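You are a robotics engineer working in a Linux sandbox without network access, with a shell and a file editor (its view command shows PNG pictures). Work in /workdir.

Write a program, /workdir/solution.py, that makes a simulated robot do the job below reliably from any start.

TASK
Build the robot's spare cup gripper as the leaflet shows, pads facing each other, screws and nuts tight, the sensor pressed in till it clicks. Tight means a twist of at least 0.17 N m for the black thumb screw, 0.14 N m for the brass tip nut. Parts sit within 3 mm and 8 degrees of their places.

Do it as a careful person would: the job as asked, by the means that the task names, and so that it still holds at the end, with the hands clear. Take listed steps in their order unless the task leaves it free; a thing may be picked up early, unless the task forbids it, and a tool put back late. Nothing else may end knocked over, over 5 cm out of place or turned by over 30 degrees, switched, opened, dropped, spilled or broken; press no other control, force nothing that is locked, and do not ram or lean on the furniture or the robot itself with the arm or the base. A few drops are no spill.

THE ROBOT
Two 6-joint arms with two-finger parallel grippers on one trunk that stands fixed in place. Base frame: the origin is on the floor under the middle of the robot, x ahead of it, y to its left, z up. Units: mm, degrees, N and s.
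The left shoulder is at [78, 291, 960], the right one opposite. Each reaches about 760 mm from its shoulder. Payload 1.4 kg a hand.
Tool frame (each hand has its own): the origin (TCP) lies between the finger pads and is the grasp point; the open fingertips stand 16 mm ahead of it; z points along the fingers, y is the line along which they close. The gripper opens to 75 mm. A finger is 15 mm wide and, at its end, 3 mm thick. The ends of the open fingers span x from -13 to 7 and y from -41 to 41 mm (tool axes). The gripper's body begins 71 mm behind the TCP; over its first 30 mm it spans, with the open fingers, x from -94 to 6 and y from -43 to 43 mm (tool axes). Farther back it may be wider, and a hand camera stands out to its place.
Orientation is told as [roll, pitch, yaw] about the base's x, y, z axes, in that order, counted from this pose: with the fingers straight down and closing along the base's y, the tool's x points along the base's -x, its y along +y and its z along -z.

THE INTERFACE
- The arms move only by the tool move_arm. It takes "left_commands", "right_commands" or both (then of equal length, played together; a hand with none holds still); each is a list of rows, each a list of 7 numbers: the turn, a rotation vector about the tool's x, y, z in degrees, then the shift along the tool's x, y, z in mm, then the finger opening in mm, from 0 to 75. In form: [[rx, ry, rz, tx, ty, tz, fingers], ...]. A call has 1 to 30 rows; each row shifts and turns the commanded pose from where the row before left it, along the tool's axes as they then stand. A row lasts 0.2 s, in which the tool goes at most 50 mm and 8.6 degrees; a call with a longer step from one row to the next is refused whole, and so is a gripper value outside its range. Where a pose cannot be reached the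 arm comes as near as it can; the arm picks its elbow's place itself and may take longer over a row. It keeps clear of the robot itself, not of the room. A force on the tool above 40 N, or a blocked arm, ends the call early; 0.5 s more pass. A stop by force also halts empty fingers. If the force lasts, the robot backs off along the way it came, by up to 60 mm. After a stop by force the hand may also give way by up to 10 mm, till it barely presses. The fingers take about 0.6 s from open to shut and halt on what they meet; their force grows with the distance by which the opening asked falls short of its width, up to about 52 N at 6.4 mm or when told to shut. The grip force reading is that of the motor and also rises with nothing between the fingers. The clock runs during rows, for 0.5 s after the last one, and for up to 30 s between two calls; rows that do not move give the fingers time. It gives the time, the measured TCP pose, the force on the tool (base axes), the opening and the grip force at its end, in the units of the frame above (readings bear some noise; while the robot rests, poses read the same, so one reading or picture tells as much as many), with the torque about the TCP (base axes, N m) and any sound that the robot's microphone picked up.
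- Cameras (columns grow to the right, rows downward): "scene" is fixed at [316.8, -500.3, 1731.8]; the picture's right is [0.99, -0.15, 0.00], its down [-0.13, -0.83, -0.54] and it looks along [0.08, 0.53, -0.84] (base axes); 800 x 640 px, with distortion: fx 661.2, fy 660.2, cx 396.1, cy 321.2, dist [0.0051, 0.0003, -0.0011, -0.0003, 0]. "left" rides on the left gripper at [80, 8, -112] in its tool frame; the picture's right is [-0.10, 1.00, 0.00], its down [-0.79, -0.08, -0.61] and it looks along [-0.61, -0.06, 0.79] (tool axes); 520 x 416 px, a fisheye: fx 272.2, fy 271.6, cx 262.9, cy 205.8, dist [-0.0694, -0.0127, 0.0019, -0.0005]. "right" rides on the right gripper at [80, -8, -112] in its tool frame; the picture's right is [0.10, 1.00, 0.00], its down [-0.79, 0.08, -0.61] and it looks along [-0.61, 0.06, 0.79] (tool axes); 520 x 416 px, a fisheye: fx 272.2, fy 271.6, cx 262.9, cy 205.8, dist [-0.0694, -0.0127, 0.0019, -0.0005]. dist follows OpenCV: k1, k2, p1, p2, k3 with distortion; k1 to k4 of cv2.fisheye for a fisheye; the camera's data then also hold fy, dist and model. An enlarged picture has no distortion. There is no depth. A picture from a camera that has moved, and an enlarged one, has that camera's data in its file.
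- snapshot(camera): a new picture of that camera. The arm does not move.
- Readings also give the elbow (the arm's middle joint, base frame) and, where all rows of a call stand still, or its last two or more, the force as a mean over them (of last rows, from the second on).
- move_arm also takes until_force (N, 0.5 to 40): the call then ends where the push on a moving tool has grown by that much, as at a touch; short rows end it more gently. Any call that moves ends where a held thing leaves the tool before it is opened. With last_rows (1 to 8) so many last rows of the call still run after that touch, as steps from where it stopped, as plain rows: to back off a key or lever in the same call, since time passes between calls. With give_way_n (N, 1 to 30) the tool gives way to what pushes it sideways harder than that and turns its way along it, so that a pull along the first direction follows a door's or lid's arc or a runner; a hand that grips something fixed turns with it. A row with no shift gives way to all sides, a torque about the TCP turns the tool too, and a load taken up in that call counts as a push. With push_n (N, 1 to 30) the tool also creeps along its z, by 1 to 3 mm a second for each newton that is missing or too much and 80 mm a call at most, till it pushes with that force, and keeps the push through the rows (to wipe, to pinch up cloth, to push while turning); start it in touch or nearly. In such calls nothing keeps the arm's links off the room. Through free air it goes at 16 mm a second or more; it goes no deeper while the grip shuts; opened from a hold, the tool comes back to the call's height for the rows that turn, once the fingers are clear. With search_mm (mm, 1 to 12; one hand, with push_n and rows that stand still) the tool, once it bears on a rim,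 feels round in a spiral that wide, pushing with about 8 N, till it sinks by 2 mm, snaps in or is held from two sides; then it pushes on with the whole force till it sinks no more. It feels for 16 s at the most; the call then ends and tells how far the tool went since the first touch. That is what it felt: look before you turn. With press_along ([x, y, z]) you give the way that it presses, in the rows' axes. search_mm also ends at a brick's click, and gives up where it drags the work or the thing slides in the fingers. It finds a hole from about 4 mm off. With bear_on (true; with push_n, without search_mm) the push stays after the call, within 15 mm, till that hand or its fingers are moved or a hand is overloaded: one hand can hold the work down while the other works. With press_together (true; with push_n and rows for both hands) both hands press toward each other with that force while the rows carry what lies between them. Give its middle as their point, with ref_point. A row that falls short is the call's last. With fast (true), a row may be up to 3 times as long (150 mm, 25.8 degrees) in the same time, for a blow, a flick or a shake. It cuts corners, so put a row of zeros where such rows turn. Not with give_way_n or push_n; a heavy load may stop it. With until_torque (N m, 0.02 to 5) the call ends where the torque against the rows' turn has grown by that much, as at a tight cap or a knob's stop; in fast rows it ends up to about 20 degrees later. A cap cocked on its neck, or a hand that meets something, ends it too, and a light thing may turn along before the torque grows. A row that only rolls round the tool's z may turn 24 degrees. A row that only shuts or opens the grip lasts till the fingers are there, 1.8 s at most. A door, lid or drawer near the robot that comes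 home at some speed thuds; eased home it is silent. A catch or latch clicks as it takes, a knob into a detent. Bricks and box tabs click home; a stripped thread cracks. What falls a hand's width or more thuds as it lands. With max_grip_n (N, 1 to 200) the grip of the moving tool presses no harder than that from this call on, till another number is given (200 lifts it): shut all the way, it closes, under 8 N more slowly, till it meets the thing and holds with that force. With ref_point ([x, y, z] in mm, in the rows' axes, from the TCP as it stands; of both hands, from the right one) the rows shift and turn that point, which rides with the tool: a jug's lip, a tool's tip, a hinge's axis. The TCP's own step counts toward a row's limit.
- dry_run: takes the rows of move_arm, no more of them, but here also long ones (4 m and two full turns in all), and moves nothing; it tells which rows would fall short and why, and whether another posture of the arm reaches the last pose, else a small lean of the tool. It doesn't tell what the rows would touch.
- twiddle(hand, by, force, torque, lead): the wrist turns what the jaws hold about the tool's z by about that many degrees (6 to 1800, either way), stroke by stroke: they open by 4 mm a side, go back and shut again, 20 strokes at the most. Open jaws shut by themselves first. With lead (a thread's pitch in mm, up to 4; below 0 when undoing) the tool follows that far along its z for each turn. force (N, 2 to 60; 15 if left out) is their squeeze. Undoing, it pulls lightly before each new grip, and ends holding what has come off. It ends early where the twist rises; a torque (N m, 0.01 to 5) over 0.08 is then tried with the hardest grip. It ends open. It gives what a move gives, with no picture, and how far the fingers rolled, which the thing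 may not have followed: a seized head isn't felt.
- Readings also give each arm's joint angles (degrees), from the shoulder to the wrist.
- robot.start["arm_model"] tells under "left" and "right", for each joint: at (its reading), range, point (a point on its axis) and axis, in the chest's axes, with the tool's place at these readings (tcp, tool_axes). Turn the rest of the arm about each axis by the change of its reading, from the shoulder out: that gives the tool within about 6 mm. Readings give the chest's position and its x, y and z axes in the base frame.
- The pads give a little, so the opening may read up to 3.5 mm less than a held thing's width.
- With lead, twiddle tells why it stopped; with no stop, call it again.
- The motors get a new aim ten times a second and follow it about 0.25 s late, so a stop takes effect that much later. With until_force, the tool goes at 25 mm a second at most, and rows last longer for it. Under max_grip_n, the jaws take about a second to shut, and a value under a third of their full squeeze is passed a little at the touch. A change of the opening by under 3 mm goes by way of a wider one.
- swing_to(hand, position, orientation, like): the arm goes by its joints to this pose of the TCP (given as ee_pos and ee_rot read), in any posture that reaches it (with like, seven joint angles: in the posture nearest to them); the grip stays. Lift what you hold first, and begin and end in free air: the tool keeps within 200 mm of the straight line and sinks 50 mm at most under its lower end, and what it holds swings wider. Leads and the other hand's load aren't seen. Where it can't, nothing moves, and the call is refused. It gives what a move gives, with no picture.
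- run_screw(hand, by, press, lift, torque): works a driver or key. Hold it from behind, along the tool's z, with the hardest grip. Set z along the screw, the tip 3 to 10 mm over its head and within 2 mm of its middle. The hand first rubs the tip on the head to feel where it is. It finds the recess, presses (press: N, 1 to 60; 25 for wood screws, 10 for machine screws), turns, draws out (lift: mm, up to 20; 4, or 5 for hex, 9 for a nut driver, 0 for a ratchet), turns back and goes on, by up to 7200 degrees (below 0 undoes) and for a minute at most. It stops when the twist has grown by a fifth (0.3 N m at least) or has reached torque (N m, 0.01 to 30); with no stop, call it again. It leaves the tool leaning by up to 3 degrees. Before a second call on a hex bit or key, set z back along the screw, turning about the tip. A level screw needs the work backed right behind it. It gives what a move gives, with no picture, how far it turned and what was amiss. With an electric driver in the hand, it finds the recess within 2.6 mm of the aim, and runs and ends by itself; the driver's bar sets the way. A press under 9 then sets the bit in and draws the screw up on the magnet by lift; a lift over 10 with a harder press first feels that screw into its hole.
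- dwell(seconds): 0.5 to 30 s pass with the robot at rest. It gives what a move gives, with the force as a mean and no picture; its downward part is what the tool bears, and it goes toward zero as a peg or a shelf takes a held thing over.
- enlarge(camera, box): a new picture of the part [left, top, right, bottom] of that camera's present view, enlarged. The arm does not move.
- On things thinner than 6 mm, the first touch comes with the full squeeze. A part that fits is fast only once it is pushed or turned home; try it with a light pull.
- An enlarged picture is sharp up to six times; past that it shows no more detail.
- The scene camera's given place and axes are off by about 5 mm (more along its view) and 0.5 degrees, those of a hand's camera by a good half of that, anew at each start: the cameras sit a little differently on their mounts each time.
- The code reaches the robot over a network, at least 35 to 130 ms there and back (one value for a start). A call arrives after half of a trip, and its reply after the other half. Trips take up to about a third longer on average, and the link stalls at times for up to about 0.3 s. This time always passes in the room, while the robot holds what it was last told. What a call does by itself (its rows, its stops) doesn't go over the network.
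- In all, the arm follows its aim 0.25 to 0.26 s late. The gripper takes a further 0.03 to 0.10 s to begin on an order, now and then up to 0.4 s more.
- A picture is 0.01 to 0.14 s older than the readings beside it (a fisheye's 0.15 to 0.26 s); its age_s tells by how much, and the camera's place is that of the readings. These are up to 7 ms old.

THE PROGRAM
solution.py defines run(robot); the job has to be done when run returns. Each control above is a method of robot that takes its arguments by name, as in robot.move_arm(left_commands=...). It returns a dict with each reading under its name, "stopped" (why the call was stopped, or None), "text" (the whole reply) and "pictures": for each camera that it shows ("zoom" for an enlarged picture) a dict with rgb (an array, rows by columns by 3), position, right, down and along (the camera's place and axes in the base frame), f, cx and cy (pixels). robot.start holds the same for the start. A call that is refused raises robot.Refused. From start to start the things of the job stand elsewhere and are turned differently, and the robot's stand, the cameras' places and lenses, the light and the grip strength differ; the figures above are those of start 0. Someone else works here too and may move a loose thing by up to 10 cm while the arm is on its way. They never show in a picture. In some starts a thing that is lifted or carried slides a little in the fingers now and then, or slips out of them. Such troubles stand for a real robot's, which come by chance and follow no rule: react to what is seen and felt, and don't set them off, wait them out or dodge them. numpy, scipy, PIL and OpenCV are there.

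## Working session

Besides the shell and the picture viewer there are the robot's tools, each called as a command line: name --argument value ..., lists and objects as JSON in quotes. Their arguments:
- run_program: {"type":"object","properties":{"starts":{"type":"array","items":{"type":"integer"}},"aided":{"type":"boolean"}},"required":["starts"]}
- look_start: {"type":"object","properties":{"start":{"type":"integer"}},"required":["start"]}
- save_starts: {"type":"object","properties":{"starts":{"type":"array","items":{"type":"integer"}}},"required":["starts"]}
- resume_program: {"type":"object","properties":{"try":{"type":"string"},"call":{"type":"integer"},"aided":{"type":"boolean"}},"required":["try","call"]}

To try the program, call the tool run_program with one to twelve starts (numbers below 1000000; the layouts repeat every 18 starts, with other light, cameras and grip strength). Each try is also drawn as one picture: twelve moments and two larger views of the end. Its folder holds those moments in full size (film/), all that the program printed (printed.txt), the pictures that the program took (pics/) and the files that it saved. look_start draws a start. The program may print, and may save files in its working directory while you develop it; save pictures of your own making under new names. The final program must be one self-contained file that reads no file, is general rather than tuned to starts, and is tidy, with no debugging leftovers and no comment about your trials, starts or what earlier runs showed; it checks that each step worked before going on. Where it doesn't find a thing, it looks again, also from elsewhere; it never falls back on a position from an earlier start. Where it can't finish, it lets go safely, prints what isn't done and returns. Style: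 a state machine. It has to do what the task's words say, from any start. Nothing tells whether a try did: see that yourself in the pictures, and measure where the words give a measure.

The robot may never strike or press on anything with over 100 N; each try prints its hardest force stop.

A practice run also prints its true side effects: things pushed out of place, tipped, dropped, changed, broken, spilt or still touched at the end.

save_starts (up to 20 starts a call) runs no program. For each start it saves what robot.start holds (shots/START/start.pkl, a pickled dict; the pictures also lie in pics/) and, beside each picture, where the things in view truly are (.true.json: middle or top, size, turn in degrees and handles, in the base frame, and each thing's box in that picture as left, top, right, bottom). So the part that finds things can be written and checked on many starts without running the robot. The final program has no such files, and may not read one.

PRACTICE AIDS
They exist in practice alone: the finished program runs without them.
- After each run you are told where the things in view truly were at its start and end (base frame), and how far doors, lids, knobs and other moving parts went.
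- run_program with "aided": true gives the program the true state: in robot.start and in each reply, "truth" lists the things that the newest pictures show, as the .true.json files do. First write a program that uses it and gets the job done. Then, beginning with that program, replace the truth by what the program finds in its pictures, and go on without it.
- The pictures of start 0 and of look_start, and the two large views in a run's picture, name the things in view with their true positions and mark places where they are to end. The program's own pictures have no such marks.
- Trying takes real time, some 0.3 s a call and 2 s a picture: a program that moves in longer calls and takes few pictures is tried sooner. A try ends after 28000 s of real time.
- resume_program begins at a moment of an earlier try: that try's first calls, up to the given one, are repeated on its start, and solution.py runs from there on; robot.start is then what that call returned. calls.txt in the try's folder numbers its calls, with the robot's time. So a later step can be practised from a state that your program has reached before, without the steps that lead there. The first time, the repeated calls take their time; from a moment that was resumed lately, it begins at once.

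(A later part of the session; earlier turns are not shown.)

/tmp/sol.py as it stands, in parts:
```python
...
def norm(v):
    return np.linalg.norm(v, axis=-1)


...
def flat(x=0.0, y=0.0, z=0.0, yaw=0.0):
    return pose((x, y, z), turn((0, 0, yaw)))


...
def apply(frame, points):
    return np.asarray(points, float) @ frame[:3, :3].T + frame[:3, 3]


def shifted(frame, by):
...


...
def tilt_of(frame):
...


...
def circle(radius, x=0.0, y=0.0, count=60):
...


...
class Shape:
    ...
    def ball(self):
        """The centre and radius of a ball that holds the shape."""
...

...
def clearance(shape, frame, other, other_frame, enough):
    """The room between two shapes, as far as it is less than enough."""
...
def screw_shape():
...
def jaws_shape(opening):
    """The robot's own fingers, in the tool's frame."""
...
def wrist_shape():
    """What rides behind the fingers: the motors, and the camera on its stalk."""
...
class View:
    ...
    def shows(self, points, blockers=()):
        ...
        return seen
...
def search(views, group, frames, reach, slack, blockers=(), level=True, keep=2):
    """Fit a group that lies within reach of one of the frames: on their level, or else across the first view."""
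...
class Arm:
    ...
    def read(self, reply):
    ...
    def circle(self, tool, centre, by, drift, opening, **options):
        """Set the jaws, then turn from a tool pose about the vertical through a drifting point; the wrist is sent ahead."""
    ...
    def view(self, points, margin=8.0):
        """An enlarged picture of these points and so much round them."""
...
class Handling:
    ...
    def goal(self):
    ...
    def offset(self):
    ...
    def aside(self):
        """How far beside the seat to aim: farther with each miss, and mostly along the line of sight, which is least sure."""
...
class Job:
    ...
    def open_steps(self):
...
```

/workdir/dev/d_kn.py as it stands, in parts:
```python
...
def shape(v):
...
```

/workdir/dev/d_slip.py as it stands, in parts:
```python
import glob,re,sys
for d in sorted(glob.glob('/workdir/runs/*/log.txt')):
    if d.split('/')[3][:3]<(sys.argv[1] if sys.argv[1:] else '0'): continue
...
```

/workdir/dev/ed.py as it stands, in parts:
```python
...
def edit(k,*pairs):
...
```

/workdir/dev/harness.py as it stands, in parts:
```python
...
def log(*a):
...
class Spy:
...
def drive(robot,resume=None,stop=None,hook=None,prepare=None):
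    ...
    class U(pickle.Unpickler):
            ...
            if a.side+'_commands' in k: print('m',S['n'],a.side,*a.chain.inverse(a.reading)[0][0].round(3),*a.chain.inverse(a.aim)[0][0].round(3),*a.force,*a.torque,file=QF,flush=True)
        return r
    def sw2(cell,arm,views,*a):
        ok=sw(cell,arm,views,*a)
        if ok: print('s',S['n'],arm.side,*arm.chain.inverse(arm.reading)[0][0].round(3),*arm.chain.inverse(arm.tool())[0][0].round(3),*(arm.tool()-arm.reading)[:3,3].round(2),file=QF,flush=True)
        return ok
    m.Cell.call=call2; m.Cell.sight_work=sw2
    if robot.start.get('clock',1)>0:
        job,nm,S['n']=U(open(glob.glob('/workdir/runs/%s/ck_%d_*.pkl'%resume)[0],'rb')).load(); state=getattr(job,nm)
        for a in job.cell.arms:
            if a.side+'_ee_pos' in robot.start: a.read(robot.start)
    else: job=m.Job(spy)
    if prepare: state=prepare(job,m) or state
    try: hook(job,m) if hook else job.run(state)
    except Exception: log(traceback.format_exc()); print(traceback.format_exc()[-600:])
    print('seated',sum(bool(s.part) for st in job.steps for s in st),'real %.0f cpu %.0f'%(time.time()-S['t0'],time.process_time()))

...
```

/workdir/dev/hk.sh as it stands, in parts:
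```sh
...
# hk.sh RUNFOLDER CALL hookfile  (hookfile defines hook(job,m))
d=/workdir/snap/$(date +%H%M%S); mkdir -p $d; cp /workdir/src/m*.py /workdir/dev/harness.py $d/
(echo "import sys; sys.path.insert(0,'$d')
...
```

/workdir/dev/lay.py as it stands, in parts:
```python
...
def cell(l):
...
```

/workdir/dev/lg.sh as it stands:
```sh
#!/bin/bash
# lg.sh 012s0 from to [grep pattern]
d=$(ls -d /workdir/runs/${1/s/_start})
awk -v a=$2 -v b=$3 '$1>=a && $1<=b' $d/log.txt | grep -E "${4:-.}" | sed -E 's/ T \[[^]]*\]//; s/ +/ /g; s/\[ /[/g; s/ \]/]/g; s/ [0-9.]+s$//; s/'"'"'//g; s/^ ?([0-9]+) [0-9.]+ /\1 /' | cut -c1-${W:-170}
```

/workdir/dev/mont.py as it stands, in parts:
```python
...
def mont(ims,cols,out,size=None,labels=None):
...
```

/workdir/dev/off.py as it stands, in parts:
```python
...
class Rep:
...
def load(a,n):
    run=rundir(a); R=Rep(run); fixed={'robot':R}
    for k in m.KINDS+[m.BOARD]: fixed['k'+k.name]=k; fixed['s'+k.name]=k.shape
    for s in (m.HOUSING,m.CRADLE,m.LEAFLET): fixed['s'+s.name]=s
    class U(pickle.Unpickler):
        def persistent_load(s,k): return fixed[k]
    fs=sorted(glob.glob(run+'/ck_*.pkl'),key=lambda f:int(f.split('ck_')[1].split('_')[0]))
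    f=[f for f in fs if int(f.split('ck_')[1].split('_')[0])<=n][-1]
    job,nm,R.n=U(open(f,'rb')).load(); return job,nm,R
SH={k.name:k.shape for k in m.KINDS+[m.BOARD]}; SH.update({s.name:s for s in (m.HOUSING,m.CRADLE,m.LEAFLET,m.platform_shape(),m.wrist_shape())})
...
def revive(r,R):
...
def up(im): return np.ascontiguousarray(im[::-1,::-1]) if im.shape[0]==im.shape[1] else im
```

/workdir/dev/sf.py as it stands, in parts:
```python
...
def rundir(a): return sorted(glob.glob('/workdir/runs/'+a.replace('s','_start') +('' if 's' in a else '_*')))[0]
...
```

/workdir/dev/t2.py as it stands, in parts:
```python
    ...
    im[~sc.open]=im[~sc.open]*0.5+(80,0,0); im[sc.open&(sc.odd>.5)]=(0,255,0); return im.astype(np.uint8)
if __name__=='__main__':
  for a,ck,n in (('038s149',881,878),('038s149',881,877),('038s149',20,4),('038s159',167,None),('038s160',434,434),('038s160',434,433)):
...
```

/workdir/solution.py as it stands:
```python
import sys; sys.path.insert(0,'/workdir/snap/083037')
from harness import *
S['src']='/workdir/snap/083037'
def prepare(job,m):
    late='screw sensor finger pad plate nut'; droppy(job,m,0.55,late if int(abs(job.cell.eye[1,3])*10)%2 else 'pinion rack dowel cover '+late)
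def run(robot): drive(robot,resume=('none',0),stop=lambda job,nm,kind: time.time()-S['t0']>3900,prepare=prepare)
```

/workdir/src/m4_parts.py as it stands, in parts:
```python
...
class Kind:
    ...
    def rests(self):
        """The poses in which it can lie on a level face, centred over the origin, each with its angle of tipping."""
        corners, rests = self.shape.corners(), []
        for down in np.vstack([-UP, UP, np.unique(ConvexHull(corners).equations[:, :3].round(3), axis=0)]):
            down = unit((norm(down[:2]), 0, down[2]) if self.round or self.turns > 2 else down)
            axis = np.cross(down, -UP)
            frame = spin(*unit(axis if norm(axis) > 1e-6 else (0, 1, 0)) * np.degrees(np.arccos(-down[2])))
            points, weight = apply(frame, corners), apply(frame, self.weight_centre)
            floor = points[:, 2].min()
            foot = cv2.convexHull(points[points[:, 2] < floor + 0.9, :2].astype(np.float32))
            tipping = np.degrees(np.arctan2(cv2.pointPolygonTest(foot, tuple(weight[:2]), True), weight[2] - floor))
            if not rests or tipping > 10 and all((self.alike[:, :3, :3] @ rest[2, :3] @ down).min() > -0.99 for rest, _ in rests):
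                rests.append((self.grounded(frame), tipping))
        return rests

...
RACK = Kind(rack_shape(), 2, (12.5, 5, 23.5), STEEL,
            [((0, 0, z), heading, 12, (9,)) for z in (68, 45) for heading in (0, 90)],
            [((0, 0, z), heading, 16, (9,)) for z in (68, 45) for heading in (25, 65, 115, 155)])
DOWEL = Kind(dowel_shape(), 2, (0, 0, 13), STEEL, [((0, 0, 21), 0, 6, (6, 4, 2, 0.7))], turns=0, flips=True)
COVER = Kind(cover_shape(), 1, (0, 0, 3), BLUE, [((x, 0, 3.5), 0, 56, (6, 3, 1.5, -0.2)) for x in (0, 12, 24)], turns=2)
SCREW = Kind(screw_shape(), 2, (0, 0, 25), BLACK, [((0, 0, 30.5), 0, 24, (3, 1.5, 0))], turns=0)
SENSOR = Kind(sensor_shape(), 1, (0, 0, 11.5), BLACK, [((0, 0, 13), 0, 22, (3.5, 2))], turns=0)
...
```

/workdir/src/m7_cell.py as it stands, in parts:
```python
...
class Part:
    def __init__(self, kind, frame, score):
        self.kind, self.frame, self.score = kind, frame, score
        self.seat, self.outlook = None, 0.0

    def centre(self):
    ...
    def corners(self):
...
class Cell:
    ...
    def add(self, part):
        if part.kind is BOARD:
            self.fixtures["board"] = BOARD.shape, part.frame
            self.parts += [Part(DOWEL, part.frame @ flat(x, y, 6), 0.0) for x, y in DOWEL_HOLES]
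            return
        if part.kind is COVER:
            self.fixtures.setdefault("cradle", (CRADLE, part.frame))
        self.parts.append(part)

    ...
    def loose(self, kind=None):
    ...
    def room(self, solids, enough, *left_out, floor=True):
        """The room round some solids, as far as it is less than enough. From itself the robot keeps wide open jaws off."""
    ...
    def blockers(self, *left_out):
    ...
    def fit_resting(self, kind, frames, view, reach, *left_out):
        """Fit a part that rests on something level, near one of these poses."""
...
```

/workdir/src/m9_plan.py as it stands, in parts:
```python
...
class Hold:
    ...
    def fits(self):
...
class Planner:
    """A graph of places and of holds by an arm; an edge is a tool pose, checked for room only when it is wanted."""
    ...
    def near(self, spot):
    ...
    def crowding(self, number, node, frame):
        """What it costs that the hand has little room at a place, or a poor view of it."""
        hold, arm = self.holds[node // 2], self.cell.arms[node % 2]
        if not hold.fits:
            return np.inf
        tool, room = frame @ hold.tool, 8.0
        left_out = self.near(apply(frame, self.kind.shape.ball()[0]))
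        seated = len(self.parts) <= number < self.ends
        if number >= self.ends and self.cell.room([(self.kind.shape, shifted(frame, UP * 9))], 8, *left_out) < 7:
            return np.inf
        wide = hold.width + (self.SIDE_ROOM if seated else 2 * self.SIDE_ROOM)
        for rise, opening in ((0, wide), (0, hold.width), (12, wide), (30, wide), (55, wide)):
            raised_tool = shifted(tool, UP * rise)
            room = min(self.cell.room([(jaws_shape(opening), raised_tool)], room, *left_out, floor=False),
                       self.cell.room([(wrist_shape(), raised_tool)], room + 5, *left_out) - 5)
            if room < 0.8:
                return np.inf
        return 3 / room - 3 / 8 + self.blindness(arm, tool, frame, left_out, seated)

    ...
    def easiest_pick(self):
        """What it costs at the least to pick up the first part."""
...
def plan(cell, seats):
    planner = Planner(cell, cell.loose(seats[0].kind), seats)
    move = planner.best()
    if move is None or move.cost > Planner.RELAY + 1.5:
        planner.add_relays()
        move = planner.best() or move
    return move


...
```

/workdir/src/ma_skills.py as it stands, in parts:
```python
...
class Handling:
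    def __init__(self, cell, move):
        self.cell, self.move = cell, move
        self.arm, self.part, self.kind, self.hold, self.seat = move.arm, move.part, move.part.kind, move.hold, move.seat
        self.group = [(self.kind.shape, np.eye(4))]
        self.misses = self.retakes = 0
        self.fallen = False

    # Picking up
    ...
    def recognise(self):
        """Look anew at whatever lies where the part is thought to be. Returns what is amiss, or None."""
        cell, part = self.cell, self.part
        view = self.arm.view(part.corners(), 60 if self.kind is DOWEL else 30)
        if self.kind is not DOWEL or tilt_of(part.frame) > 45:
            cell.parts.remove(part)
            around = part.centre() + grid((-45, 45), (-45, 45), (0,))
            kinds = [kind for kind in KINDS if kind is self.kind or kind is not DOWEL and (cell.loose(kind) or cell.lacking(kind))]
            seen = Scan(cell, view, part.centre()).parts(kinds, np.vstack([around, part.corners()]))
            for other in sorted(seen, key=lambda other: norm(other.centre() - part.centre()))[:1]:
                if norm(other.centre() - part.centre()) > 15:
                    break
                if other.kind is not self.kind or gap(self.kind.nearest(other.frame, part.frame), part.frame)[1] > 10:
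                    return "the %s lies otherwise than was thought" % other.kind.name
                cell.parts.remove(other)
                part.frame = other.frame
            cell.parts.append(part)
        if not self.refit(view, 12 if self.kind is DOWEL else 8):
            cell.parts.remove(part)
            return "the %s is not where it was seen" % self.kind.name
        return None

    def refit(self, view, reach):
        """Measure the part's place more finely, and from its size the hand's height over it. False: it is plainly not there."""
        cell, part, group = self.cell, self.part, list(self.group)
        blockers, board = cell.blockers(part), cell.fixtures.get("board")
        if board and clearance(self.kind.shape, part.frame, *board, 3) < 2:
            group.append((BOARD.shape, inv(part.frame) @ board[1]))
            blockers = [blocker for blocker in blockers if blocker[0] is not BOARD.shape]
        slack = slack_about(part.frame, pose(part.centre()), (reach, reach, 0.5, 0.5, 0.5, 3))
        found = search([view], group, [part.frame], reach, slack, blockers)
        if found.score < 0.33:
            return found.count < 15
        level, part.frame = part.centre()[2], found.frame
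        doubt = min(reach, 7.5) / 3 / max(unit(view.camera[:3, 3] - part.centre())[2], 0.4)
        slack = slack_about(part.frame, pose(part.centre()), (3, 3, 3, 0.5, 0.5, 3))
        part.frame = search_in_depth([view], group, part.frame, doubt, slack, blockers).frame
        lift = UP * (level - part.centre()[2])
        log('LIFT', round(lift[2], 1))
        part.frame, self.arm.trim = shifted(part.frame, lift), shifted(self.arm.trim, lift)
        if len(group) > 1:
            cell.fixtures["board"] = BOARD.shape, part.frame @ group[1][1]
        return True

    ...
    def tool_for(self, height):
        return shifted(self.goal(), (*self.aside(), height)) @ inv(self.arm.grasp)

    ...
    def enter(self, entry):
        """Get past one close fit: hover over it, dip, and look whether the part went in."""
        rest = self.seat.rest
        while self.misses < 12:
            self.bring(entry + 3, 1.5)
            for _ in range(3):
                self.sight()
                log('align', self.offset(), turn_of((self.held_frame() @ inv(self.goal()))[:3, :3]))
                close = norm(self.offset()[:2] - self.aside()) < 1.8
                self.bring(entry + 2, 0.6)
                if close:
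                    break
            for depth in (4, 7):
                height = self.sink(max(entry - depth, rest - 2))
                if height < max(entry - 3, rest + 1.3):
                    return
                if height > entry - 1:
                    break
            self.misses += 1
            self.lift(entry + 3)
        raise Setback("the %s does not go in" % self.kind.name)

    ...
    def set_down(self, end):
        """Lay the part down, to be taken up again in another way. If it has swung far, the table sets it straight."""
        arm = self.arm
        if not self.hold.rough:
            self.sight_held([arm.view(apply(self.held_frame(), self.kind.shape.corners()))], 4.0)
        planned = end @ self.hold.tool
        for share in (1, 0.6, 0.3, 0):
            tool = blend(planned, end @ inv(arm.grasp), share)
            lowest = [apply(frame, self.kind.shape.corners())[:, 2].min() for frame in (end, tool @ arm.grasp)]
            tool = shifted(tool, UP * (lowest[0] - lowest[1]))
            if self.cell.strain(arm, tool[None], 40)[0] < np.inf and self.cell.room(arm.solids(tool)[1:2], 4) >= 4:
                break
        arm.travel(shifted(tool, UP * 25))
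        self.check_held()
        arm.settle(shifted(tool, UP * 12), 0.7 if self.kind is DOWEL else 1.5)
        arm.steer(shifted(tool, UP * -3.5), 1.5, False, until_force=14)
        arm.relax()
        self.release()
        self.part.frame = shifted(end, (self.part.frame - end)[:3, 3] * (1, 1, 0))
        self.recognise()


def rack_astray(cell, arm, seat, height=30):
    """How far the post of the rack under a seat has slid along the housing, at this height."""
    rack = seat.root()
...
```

```bash
cd /workdir/dev; cat > e1.py <<'E'
from ed import *
edit('ma','''        blockers, board = cell.blockers(part), cell.fixtures.get("board")
        if board and clearance(self.kind.shape, part.frame, *board, 3) < 2:
            group.append((BOARD.shape, inv(part.frame) @ board[1]))
''','''        blockers = cell.blockers(part)
        if part.hole is not None:
            group.append((BOARD.shape, inv(part.hole)))
''','''        if len(group) > 1:
            cell.fixtures["board"] = BOARD.shape, part.frame @ group[1][1]
''','',
'''        view = self.arm.view(part.corners(), 60 if self.kind is DOWEL else 30)
        if self.kind is not DOWEL or tilt_of(part.frame) > 45:
''','''        view = self.arm.view(part.corners(), 30 if part.hole is None else 60)
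        if part.hole is None:
''',"12 if self.kind is DOWEL else 8","8 if part.hole is None else 12",
'''        self.part.frame = shifted(end, (self.part.frame - end)[:3, 3] * (1, 1, 0))
''','''        self.part.frame = shifted(end, (self.part.frame - end)[:3, 3] * (1, 1, 0))
        if self.part.hole is not None and end is self.move.start:
            self.part.frame = self.cell.fixtures["board"][1] @ self.part.hole
        else:
            self.part.hole = None
''',
"        return shifted(self.goal(), (*self.aside(), height)) @","        return shifted(self.goal(), (*self.aside() - self.veer, height)) @",
"norm(self.offset()[:2] - self.aside()) < 1.8","norm(self.offset()[:2] - self.aside() + self.veer) < 1.8",
'''            self.misses += 1
''','''            self.veer = np.clip(self.veer + 0.5 * np.clip(self.offset()[:2] - self.aside(), -1.5, 1.5), -1.5, 1.5)
            self.misses += 1
''',"        self.fallen = False\n","        self.veer = np.zeros(2)\n        self.fallen = False\n")
edit('m7','''    def __init__(self, kind, frame, score):
        self.kind, self.frame, self.score = kind, frame, score
''','''    """One part of the kit. hole: its place in the board, if it stands in a hole there."""

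    def __init__(self, kind, frame, score, hole=None):
        self.kind, self.frame, self.score, self.hole = kind, frame, score, hole
''',"Part(DOWEL, part.frame @ flat(x, y, 6), 0.0) for","Part(DOWEL, part.frame @ flat(x, y, 6), 0.6, flat(x, y, 6)) for")
s=open('off.py').read()
s=s.replace("job,nm,R.n=U(open(f,'rb')).load(); return","job,nm,R.n=U(open(f,'rb')).load(); harness.upgrade(job,m); return"); open('off.py','w').write(s)
s=open('harness.py').read()
s=s.replace("state=getattr(job,nm)\n","state=getattr(job,nm); upgrade(job,m)\n")
s+='''
def upgrade(job,m):
    c=job.cell; c.__dict__.setdefault('littered',False); job.__dict__.setdefault('searches',0)
    for p in c.parts:
        if not hasattr(p,'hole'):
            p.hole=None
            for x,y in m.DOWEL_HOLES*(p.kind is m.DOWEL and not p.seat):
                f=c.fixtures['board'][1]@m.flat(x,y,6)
                if m.gap(f,p.frame)[0]<6 and m.tilt_of(p.frame)<20: p.hole=m.flat(x,y,6); p.frame=f
    if job.handling: job.handling.__dict__.setdefault('veer',np.zeros(2)); job.handling.__dict__.setdefault('fallen',False)
'''
open('harness.py','w').write(s)
E
python e1.py; cat > t1.py <<'E'
from off import *
import time,re
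def noplan(a):
    """call numbers of the choose states that ended without a plan"""
    return [int(l.split()[0]) for l in open(rundir(a)+'/log.txt') if 'SETBACK no arm can bring' in l]
if __name__=='__main__':
  for s in sys.argv[1:]:
    a='039s'+s; L=open(rundir(a)+'/log.txt').read().split('\n')
    print('==',s,[re.sub(r"'(name|size)': [^:]*, '","'",l.split('TRUTH')[1]) for l in L if 'TRUTH' in l][-1:])
    for i,l in [(i,l) for i,l in enumerate(L) if 'SETBACK no arm can bring' in l][:3]:
        k=re.search('bring the (.*) to',l)[1]; st=[x for x in L[:i] if ' stock ' in x][-1]
        print('  ',l.split()[0],[re.sub(r'array|np.float64| +',' ',x) for x in re.findall(r"\('%s', (.*?\)\))"%k,st)])
E
python t1.py 163 166 167 168 169 172 173 175 176 179; python d_slip.py 039 | grep 173; for s in 163 168 175 179 169 176; do ./lg.sh 039s$s 0 3000 "fit .* fit_resting<identify" | tail -3 | cut -c1-90; done
```

```text
== 163 [" [{'centre': [334.0, 27.0, 759.0], 'yaw': -90.0, 'tilt': 0, 'foot_top_z': [746.0, 772.0]}, {'centre': [334.0, -23.0, 759.0], 'yaw': -90.0, 'tilt': 0, 'foot_top_z': [746.0, 772.0]}]"]
   289 [' ([453., 259.]), 89,  (0.41))']
   340 [' ([451., 156.]), 90,  (0.41))']
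   350 [' ([452., 164.]), 90,  (0.52))']
== 166 [" [{'centre': [471.0, 204.0, 826.0], 'yaw': -54.0, 'tilt': 0, 'foot_top_z': [816.0, 835.0]}]"]
   582 [' ([479., 216.]), 0,  (0.68))']
   590 [' ([479., 216.]), 0,  (0.69))']
   599 [' ([479., 216.]), 0,  (0.69))']
== 167 [" [{'centre': [485.0, 121.0, 846.0], 'yaw': 90.0, 'tilt': 0, 'foot_top_z': [800.0, 893.0]}, {'centre': [354.0, 157.0, 745.0], 'yaw': 107.0, 'tilt': 93, 'foot_top_z': [717.0, 773.0]}]"]
   443 [' ([392., 207.]), 93,  (0.67))']
   447 [' ([392., 207.]), 93,  (0.68))']
   451 [' ([392., 207.]), 93,  (0.67))']
== 168 [" [{'centre': [497.0, 186.0, 813.0], 'yaw': -51.0, 'tilt': 0, 'foot_top_z': [800.0, 826.0]}, {'centre': [385.0, -122.0, 769.0], 'yaw': -87.0, 'tilt': 0, 'foot_top_z': [756.0, 782.0]}]"]
   901 [' ([296., 217.]), 89,  (0.77))']
   921 [' ([312., 209.]), 90,  (0.76))']
   940 [' ([311., 212.]), 90,  (0.83))']
== 169 [" [{'centre': [484.0, 21.0, 846.0], 'yaw': 91.0, 'tilt': 0, 'foot_top_z': [800.0, 893.0]}, {'centre': [325.0, 118.0, 754.0], 'yaw': 55.0, 'tilt': 81, 'foot_top_z': [722.0, 787.0]}]"]
   209 [' ([385., 122.]), 93,  (0.44))']
   304 [' ([385., 122.]), 93,  (0.43))']
   398 [' ([385., 122.]), 93,  (0.45))']
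== 172 [" [{'centre': [530.0, -545.0, 747.0], 'yaw': -9.0, 'tilt': 0, 'foot_top_z': [740.0, 754.0]}]"]
   1679 [' ([ 503., -300.]), 0,  (0.48))']
   1731 [' ([ 503., -300.]), 0,  (0.59))']
   1786 [' ([ 503., -300.]), 0,  (0.47))']
== 173 [" [{'centre': [541.0, -102.0, 758.0], 'yaw': -114.0, 'tilt': 180, 'foot_top_z': [740.0, 776.0]}, {'centre': [716.0, -165.0, 752.0], 'yaw': 2.0, 'tilt': 90, 'foot_top_z': [735.0, 769.0]}]"]
   465 [' ([ 548., -102.]), 179,  (0.62))']
   516 [' ([ 548., -102.]), 179,  (0.62))']
   580 [' ([ 548., -102.]), 179,  (0.62))']
== 175 [" [{'centre': [367.0, -120.0, 759.0], 'yaw': -178.0, 'tilt': 90, 'foot_top_z': [755.0, 763.0]}, {'centre': [367.0, -161.0, 759.0], 'yaw': -90.0, 'tilt': 0, 'foot_top_z': [746.0, 772.0]}]"]
   236 [' ([347., -97.]), 89,  (0.57))']
   241 [' ([347., -96.]), 89,  (0.57))']
   246 [' ([347., -96.]), 89,  (0.55))']
== 176 [" [{'centre': [301.0, 448.0, 810.0], 'yaw': 37.0, 'tilt': 44, 'foot_top_z': [799.0, 821.0]}]"]
   211 [' ([316., 442.]), 0,  (0.53))']
   464 [' ([316., 442.]), 0,  (0.55))']
== 179 [" [{'centre': [475.0, 13.0, 759.0], 'yaw': -82.0, 'tilt': 6, 'foot_top_z': [746.0, 772.0]}, {'centre': [473.0, -37.0, 759.0], 'yaw': -93.0, 'tilt': 0, 'foot_top_z': [746.0, 772.0]}]"]
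   297 [' ([504., 238.]), 90,  (0.92))', ' ([504., 185.]), 89,  (0.92))']
   356 [' ([552., 385.]), 90,  (0.43))', ' ([536., 408.]), 90,  (0.57))']
039_start173 111 151.3 grasp 1 after 2.6 s pick pinion the pinion  
039_start173 168 216.1 grasp 3 after 2.6 s pick jaw rack the jaw  
481 fit dowel fit_resting<identify [(s, 481)] score 0.28 n 20 d [1.76 -3.98 0. 0. -0. -2.2
499 fit dowel fit_resting<identify [(l, 499)] score 0.48 n 26 d [2.05 5.69 0.01 0. 0. 0.41
499 fit dowel fit_resting<identify [(l, 499)] score 0.32 n 13 d [2.32 -5.94 -0. -0. -0. 0.
1051 fit dowel fit_resting<identify [(s, 1051)] score 0.00 n 0 d [5. 4.17 0. 0. 0. 0.]
1053 fit dowel fit_resting<identify [(s, 1053)] score 0.30 n 29 d [1.98 4.4 0.01 0.01 -0. 
1053 fit dowel fit_resting<identify [(s, 1053)] score 0.29 n 28 d [0.82 4.7 -0. 0. 0. -1.1
270 fit dowel fit_resting<identify [(s, 270)] score 0.63 n 31 d [-0.44 -0.97 -0.01 -0.01 -
275 fit dowel fit_resting<identify [(s, 275)] score 0.64 n 31 d [-0.43 -0.99 -0.01 -0.02 0
279 fit dowel fit_resting<identify [(s, 279)] score 0.63 n 31 d [-0.42 -1.03 -0.01 -0.01 -
412 fit dowel fit_resting<identify [(l, 412)] score 0.52 n 13 d [4.68 -7.89 0.01 0. -0. 2.
412 fit dowel fit_resting<identify [(l, 412)] score 0.52 n 13 d [4.68 -7.89 0.01 0. -0. 2.
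412 fit dowel fit_resting<identify [(l, 412)] score 0.52 n 13 d [4.68 -7.89 0.01 0. -0. 2.
631 fit jaw rack fit_resting<identify [(l, 631)] score 0.60 n 241 d [-2.25 0.98 0.1 0.2 0.
631 fit jaw rack fit_resting<identify [(l, 631)] score 0.40 n 200 d [-2.88 -4.22 -0.15 -0.
631 fit jaw rack fit_resting<identify [(l, 631)] score 0.47 n 254 d [-2.65 -1.85 -0.22 0.2
636 fit pinion fit_resting<identify [(l, 636)] score 0.32 n 20 d [-1.87 -0.62 0. 0. 0. -0.
637 fit pinion fit_resting<identify [(l, 637)] score 0.25 n 80 d [-1.48 0.91 -0.02 -0.03 0
637 fit pinion fit_resting<identify [(l, 637)] score 0.22 n 33 d [-0.49 -0.94 -0. -0.01 -0
```

```bash
cd /workdir/dev; cat > t3.py <<'E'
from off import *
from mont import mont
ims=[];labs=[]
for s,name,lo,hi in (('163','dowel',250,289),('167','jaw rack',430,443),('168','dowel',800,901),('169','jaw rack',140,209),('173','thumb screw',400,465),('175','dowel',170,236),('179','dowel',240,297),('172','tip nut',1517,1679)):
    run=rundir('039s'+s)
    if s=='179': continue
    R=Rep(run); rs=[r for r in fits(run) if r['name']==name and 'identify' in r['who'] and lo<=r['views'][0]['n']<=hi]
    for r in sorted(rs,key=lambda r:-r['score'])[:1+(name=='dowel')]:
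        v=r['views'][0]; im=cv2.imread(R.pm[v['n']])
        for p in v['px']: cv2.circle(im,(int(p[0]*16),int(p[1]*16)),14,(0,255,0),-1,cv2.LINE_AA,4)
        ims.append(up(im)); labs.append('%s:%d %.2f'%(s,v['n'],r['score']))
mont(ims,5,'/workdir/view/m.png',380,labs)
E
python t3.py
```

```text
(no output)
```

View /workdir/view/m.png

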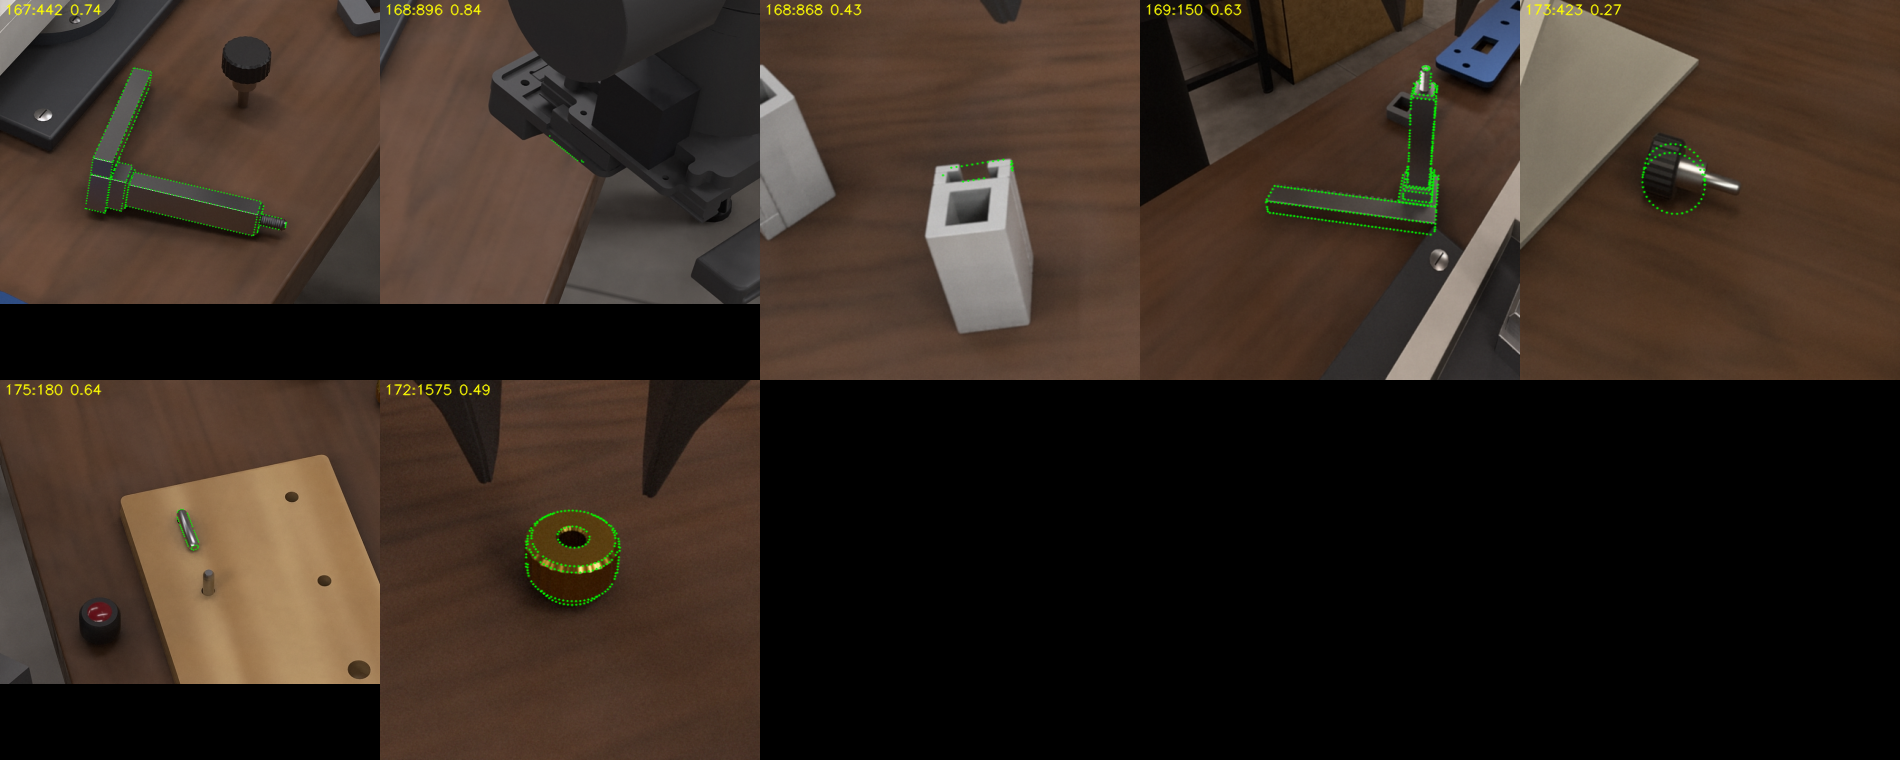

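```bash
cd /workdir/dev; cat > e1.py <<'E'
from ed import *
edit('m4',"heading, 12, (9,)) for z in (68, 45)","heading, 12, (9, 3)) for z in (68, 45)","(6, 4, 2, 0.7))]","(6, 4, 2, 0.7, -0.3))]",
"if not rests or tipping > 10 and","if not rests or tipping > (4 if self.round else 10) and","screw_shape(), 2, (0, 0, 25)","screw_shape(), 2, (0, 0, 26)")
edit('m9','''        left_out = self.near(apply(frame, self.kind.shape.ball()[0]))
        seated = len(self.parts) <= number < self.ends
''','''        seated = len(self.parts) <= number < self.ends
        left_out = self.near(apply(frame, self.kind.shape.ball()[0])) + self.parts * (len(self.parts) == 1)
''','''    planner = Planner(cell, cell.loose(seats[0].kind), seats)
''','''    """The next move toward one of these seats. A part that lies on the work comes first."""
    parts = cell.loose(seats[0].kind)
    planner = Planner(cell, [part for part in parts if part.centre()[2] > TABLE + 60][:1] or parts, seats)
''')
E
python e1.py; cat > t4.py <<'E'
from off import *
from t1 import noplan
import time
if not sys.argv[2:]: pass
print({k.name:[(round(m.tilt_of(r)),round(t)) for r,t in k.rests] for k in m.KINDS})
for s in sys.argv[1:]:
    a='039s'+s; n=noplan(a)[0]; job,nm,R=load(a,n); c=job.cell; seats=job.open_steps()[0]; K=seats[0].kind
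    if not c.loose(K):
        r=max([r for r in fits(rundir(a)) if r['name']==K.name and 'identify' in r['who'] and n<r['views'][0]['n']<=noplan(a)[1]],key=lambda r:r['score']); c.parts.append(m.Part(K,r['frame'],r['score']))
    t=time.time(); mv=m.plan(c,seats); p=c.loose(K)[0]
    print(s,K.name,m.apply(m.inv(c.housing),p.centre()).round(),round(m.tilt_of(p.frame)),mv and (mv.arm.side,round(mv.cost,1),bool(mv.seat),[round(180-m.tilt_of(f@mv.hold.tool)) for f in (mv.start,mv.end)]),'pick',m.Planner(c,[p],seats).easiest_pick(),'%.1fs'%(time.time()-t))
E
OMP_NUM_THREADS=1 python t4.py 166 167 169 172 173 175
```

```text
{'pinion': [(0, 62), (90, 21)], 'jaw rack': [(0, 30), (94, 26), (100, 55), (94, 28)], 'dowel': [(0, 9), (90, 30)], 'cover': [(0, 84), (180, 84)], 'thumb screw': [(0, 6), (180, 47), (90, 5), (69, 16)], 'sensor': [(0, 22), (180, 52), (90, 17), (123, 6), (38, 14)], 'finger': [(0, 24), (180, 22), (90, 43), (90, 47), (90, 47), (90, 40)], 'pad': [(0, 17), (90, 44), (90, 67)], 'tip plate': [(0, 69), (90, 15), (90, 21), (90, 18)], 'tip nut': [(0, 48), (180, 57), (90, 17), (56, 10)]}
166 sensor [ 3.  9. 15.] 0 ('left', np.float64(0.9), True, [10, 10]) pick 0.03740672191613612 1.1s
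167 jaw rack [ 58. 126. -65.] 94 ('left', np.float64(18.5), False, [15, 15]) pick 0.8413429640542148 0.8s
169 jaw rack [ 99. 126. -24.] 0 ('left', np.float64(4.0), True, [40, 40]) pick 0.010544597529625275 0.7s
172 tip nut [-120.   -5.  -63.] 0 None pick inf 10.9s
173 thumb screw [-102.  -61.  -52.] 180 None pick inf 5.9s
175 dowel [-220.  113.  -51.] 90 ('right', np.float64(20.5), False, [0, 0]) pick 1.4067275861078268 4.1s
```

```bash
cd /workdir/dev; cat >> t4.py <<'E'
    if not mv:
        P=m.Planner(c,[p],seats); E=np.vstack(P.edges[:2]); print('edges',len(E)); out=[]
        for _,node,al,cost,_ in E[::max(1,len(E)//400)]:
            h=P.holds[int(node)//2]; tool=P.places[0]@K.alike[int(al)]@h.tool
            rs=[min(c.room([(m.jaws_shape(h.width+12),m.shifted(tool,m.UP*r))],8,p,floor=False),c.room([(m.wrist_shape(),m.shifted(tool,m.UP*r))],13,p)-5) for r in (0,12,30,55)]
            out.append((round(min(rs[:2]),1),np.round(rs,1).tolist(),round(180-m.tilt_of(tool)),round(cost,1),h.fits))
        print(*sorted(out)[-5:],sep='\n')
E
OMP_NUM_THREADS=1 python t4.py 172 173 | tail -14
```

```text
172 tip nut [-120.   -5.  -63.] 0 None pick inf 14.9s
edges 1393
(1.7, [1.7, 1.9, -1.8, -1.8], 20, np.float64(0.7), True)
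(1.8, [7.3, 1.8, -4.1, -2.1], 40, np.float64(4.0), True)
(1.9, [7.5, 1.9, -4.8, -2.7], 30, np.float64(0.5), True)
(2.3, [2.3, 2.8, -2.0, -2.0], 30, np.float64(0.9), True)
(2.8, [6.4, 2.8, -3.8, -3.6], 40, np.float64(1.6), True)
173 thumb screw [-102.  -61.  -52.] 180 None pick inf 6.3s
edges 613
(-0.7, [-0.7, 0.3, 1.1, 8.0], 20, np.float64(0.6), True)
(-0.6, [-0.6, 4.3, 8.0, 8.0], 20, np.float64(0.8), True)
(-0.3, [-0.3, 2.3, 5.2, 8.0], 20, np.float64(0.5), True)
(-0.3, [-0.3, 2.8, 5.5, 8.0], 20, np.float64(0.7), True)
(-0.2, [-0.2, 1.6, 6.0, 8.0], 20, np.float64(0.9), True)
```

```bash
cd /workdir/dev; cat > t5.py <<'E'
from off import *
import time
for run in sorted(glob.glob('/workdir/runs/03[89]_*')):
    a=run.split('/')[-1].replace('_start','s')
    if a.endswith('179'): continue
    F=fits(run); seen=set(); k=0; out=[]
    for r in F:
        v=r['views'][0]
        if 'identify' not in r['who'] or v['cam']!='scene' or v['n'] in seen or v['f']<2200: continue
        seen.add(v['n']); job,nm,R=load(a,max(v['n'],130)); c=job.cell
        V=revive(r,R)['views'][0]
        for x,y in m.DOWEL_HOLES+[(100,-32)]:
            fr=c.fixtures['board'][1]@m.flat(x,y,6)
            if not V.shows(m.apply(fr,[(0,0,12),(0,0,28),(9,9,28),(-9,-9,12)])).all() or k>4: continue
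            there=any(m.gap(p.frame,fr)[0]<9 and m.tilt_of(p.frame)<20 for p in c.loose(m.DOWEL)); k+=1
            f=c.fit_resting(m.DOWEL,[fr],V,2.0,*c.loose(m.DOWEL)); g=c.fit_resting(m.DOWEL,[m.shifted(fr,(9,9,10))],V,35.0,*c.loose(m.DOWEL))
            out.append('%s %.2f/%d (%.2f/%d d%.0f)'%('T' if there else 'f',f.score,f.count,g.score,g.count,m.gap(g.frame,fr)[0]))
    print(a,*out,sep=' | ')
E
OMP_NUM_THREADS=1 timeout 500 python t5.py
```

```text
038s144 | T 0.86/18 (0.72/23 d13) | f 0.05/18 (0.39/25 d42) | f 0.04/18 (0.37/25 d39) | f 0.05/18 (0.37/25 d40) | f 0.05/18 (0.37/25 d39)
038s145 | f 0.17/16 (0.18/22 d16)
038s146 | T 0.83/12 (0.72/15 d11) | T 0.77/12 (0.73/14 d11) | f 0.12/12 (0.23/16 d15)
038s147 | T 0.67/15 (0.47/22 d13) | T 0.72/15 (0.48/22 d58) | f 0.11/15 (0.15/22 d46) | T 0.72/18 (0.53/26 d13) | T 0.78/18 (0.53/26 d58)
038s149 | T 0.93/16 (0.79/19 d11) | f 0.14/16 (0.19/22 d16) | T 0.89/16 (0.78/19 d11) | f 0.14/16 (0.20/22 d16)
038s151 | f 0.04/18 (0.17/25 d26) | f 0.04/18 (0.14/25 d26)
038s153 | T 0.71/16 (0.51/22 d18) | T 0.73/16 (0.53/22 d19) | f 0.07/16 (0.10/15 d50) | f 0.05/20 (0.21/22 d52) | T 0.79/20 (0.58/28 d18)
038s154 | T 0.75/13 (0.66/16 d13) | T 0.74/13 (0.53/19 d13) | f 0.10/13 (0.17/16 d24) | T 0.88/18 (0.65/26 d13) | T 0.86/18 (0.68/23 d13)
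038s156 | T 0.82/16 (0.60/22 d11) | f 0.18/16 (0.21/21 d16) | f 0.18/16 (0.17/21 d18) | f 0.19/16 (0.26/16 d16) | f 0.17/16 (0.19/14 d19)
038s158
038s159 | T 0.69/12 (0.48/18 d12) | T 0.75/12 (0.59/20 d12) | f 0.15/12 (0.15/17 d19) | T 0.81/18 (0.62/25 d12) | f 0.10/18 (0.12/24 d21)
038s160 | T 0.70/14 (0.59/17 d13) | T 0.69/14 (0.59/17 d60) | f 0.06/14 (0.15/17 d24) | T 0.71/16 (0.60/20 d13) | T 0.69/16 (0.59/20 d60)
039s162 | T 0.82/17 (0.63/23 d12) | f 0.14/17 (0.26/21 d27) | f 0.13/17 (0.26/21 d27) | f 0.13/17 (0.25/21 d27) | f 0.05/17 (0.17/21 d19)
039s163 | T 0.72/14 (0.60/17 d14) | T 0.70/14 (0.59/17 d14) | f 0.12/14 (0.15/17 d27) | f 0.06/17 (0.12/21 d55) | f 0.09/19 (0.15/27 d28)
039s166 | T 0.63/16 (0.51/20 d15) | T 0.63/16 (0.46/23 d15) | f 0.07/16 (0.16/22 d27) | f 0.09/19 (0.15/28 d51) | T 0.70/19 (0.57/25 d15)
039s167 | T 0.68/15 (0.48/21 d17) | T 0.69/15 (0.51/21 d18) | f 0.09/15 (0.19/25 d51) | T 0.75/20 (0.56/27 d17) | f 0.07/20 (0.08/30 d30)
039s168 | T 0.69/16 (0.50/22 d17) | T 0.71/15 (0.35/25 d14) | f 0.03/15 (0.56/14 d53) | T 0.74/21 (0.57/28 d17) | f 0.03/20 (0.59/17 d53)
039s169 | T 0.72/16 (0.62/20 d14) | T 0.70/16 (0.54/23 d41) | f 0.09/16 (0.11/23 d26) | f 0.07/19 (0.08/25 d24) | T 0.77/19 (0.50/28 d10)
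039s170 | f 0.08/22 (0.11/34 d20) | f 0.08/22 (0.09/31 d53) | f 0.08/22 (0.18/31 d56)
039s172 | T 0.73/13 (0.62/16 d13) | T 0.74/13 (0.64/16 d13) | f 0.06/13 (0.16/18 d24) | T 0.80/18 (0.69/23 d13) | T 0.84/18 (0.64/26 d13)
039s173 | T 0.66/16 (0.53/21 d16) | T 0.64/16 (0.49/21 d16) | f 0.07/16 (0.00/0 d62) | T 0.75/21 (0.66/24 d16) | T 0.75/21 (0.59/27 d16)
039s175 | T 0.70/13 (0.49/19 d13) | T 0.71/13 (0.50/19 d43) | f 0.11/13 (0.13/19 d22) | f 0.04/18 (0.11/26 d22) | T 0.83/18 (0.40/26 d10)
039s176
```

```bash
cd /workdir; ls; wc -l src/*.py; cat dev/build.py; cat dev/rs.sh
```

```text
dev
pics
runs
shots
snap
solution.py
src
start0
view
   119 src/m1_geom.py
   136 src/m2_kin.py
   192 src/m3_shapes.py
   326 src/m4_parts.py
   242 src/m5_vision.py
   282 src/m6_arm.py
   351 src/m7_cell.py
   180 src/m8_finder.py
   237 src/m9_plan.py
   431 src/ma_skills.py
   253 src/mb_job.py
  2749 total
"""Concatenate src/m*.py into one tidy solution.py."""
import glob,re,sys,ast
out=[]
for f in sorted(glob.glob('/workdir/src/m*.py')):
    L=[l for l in open(f).read().split('\n') if not re.match(r'from m\w+ import \*|\s*def log\(|\s*log\(|DEBUG|\s*if DEBUG',l)]
    out.append('\n'.join(L).strip('\n'))
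text='\n\n\n'.join(out)+'\n'
text=re.sub(r'(# -{20,}\n)\n+(?=(def|class|@))',r'\1\n',text)
ast.parse(text)
dest=sys.argv[1] if sys.argv[1:] else '/workdir/solution.py'
open(dest,'w').write(text); print(dest,len(text.split('\n')),'lines; longest',max(map(len,text.split('\n'))))
#!/bin/bash
# rs.sh RUNFOLDER CALL 'stop expression' ['python lines for prepare(job,m)']
d=/workdir/snap/$(date +%H%M%S); mkdir -p $d; cp /workdir/src/m*.py /workdir/dev/harness.py $d/
cat > /workdir/solution.py <<F
import sys; sys.path.insert(0,'$d')
from harness import *
S['src']='$d'
def prepare(job,m):
    ${4:-pass}
def run(robot): drive(robot,resume=('$1',${2:-0}),stop=lambda job,nm,kind: ${3:-False},prepare=prepare)
F
```

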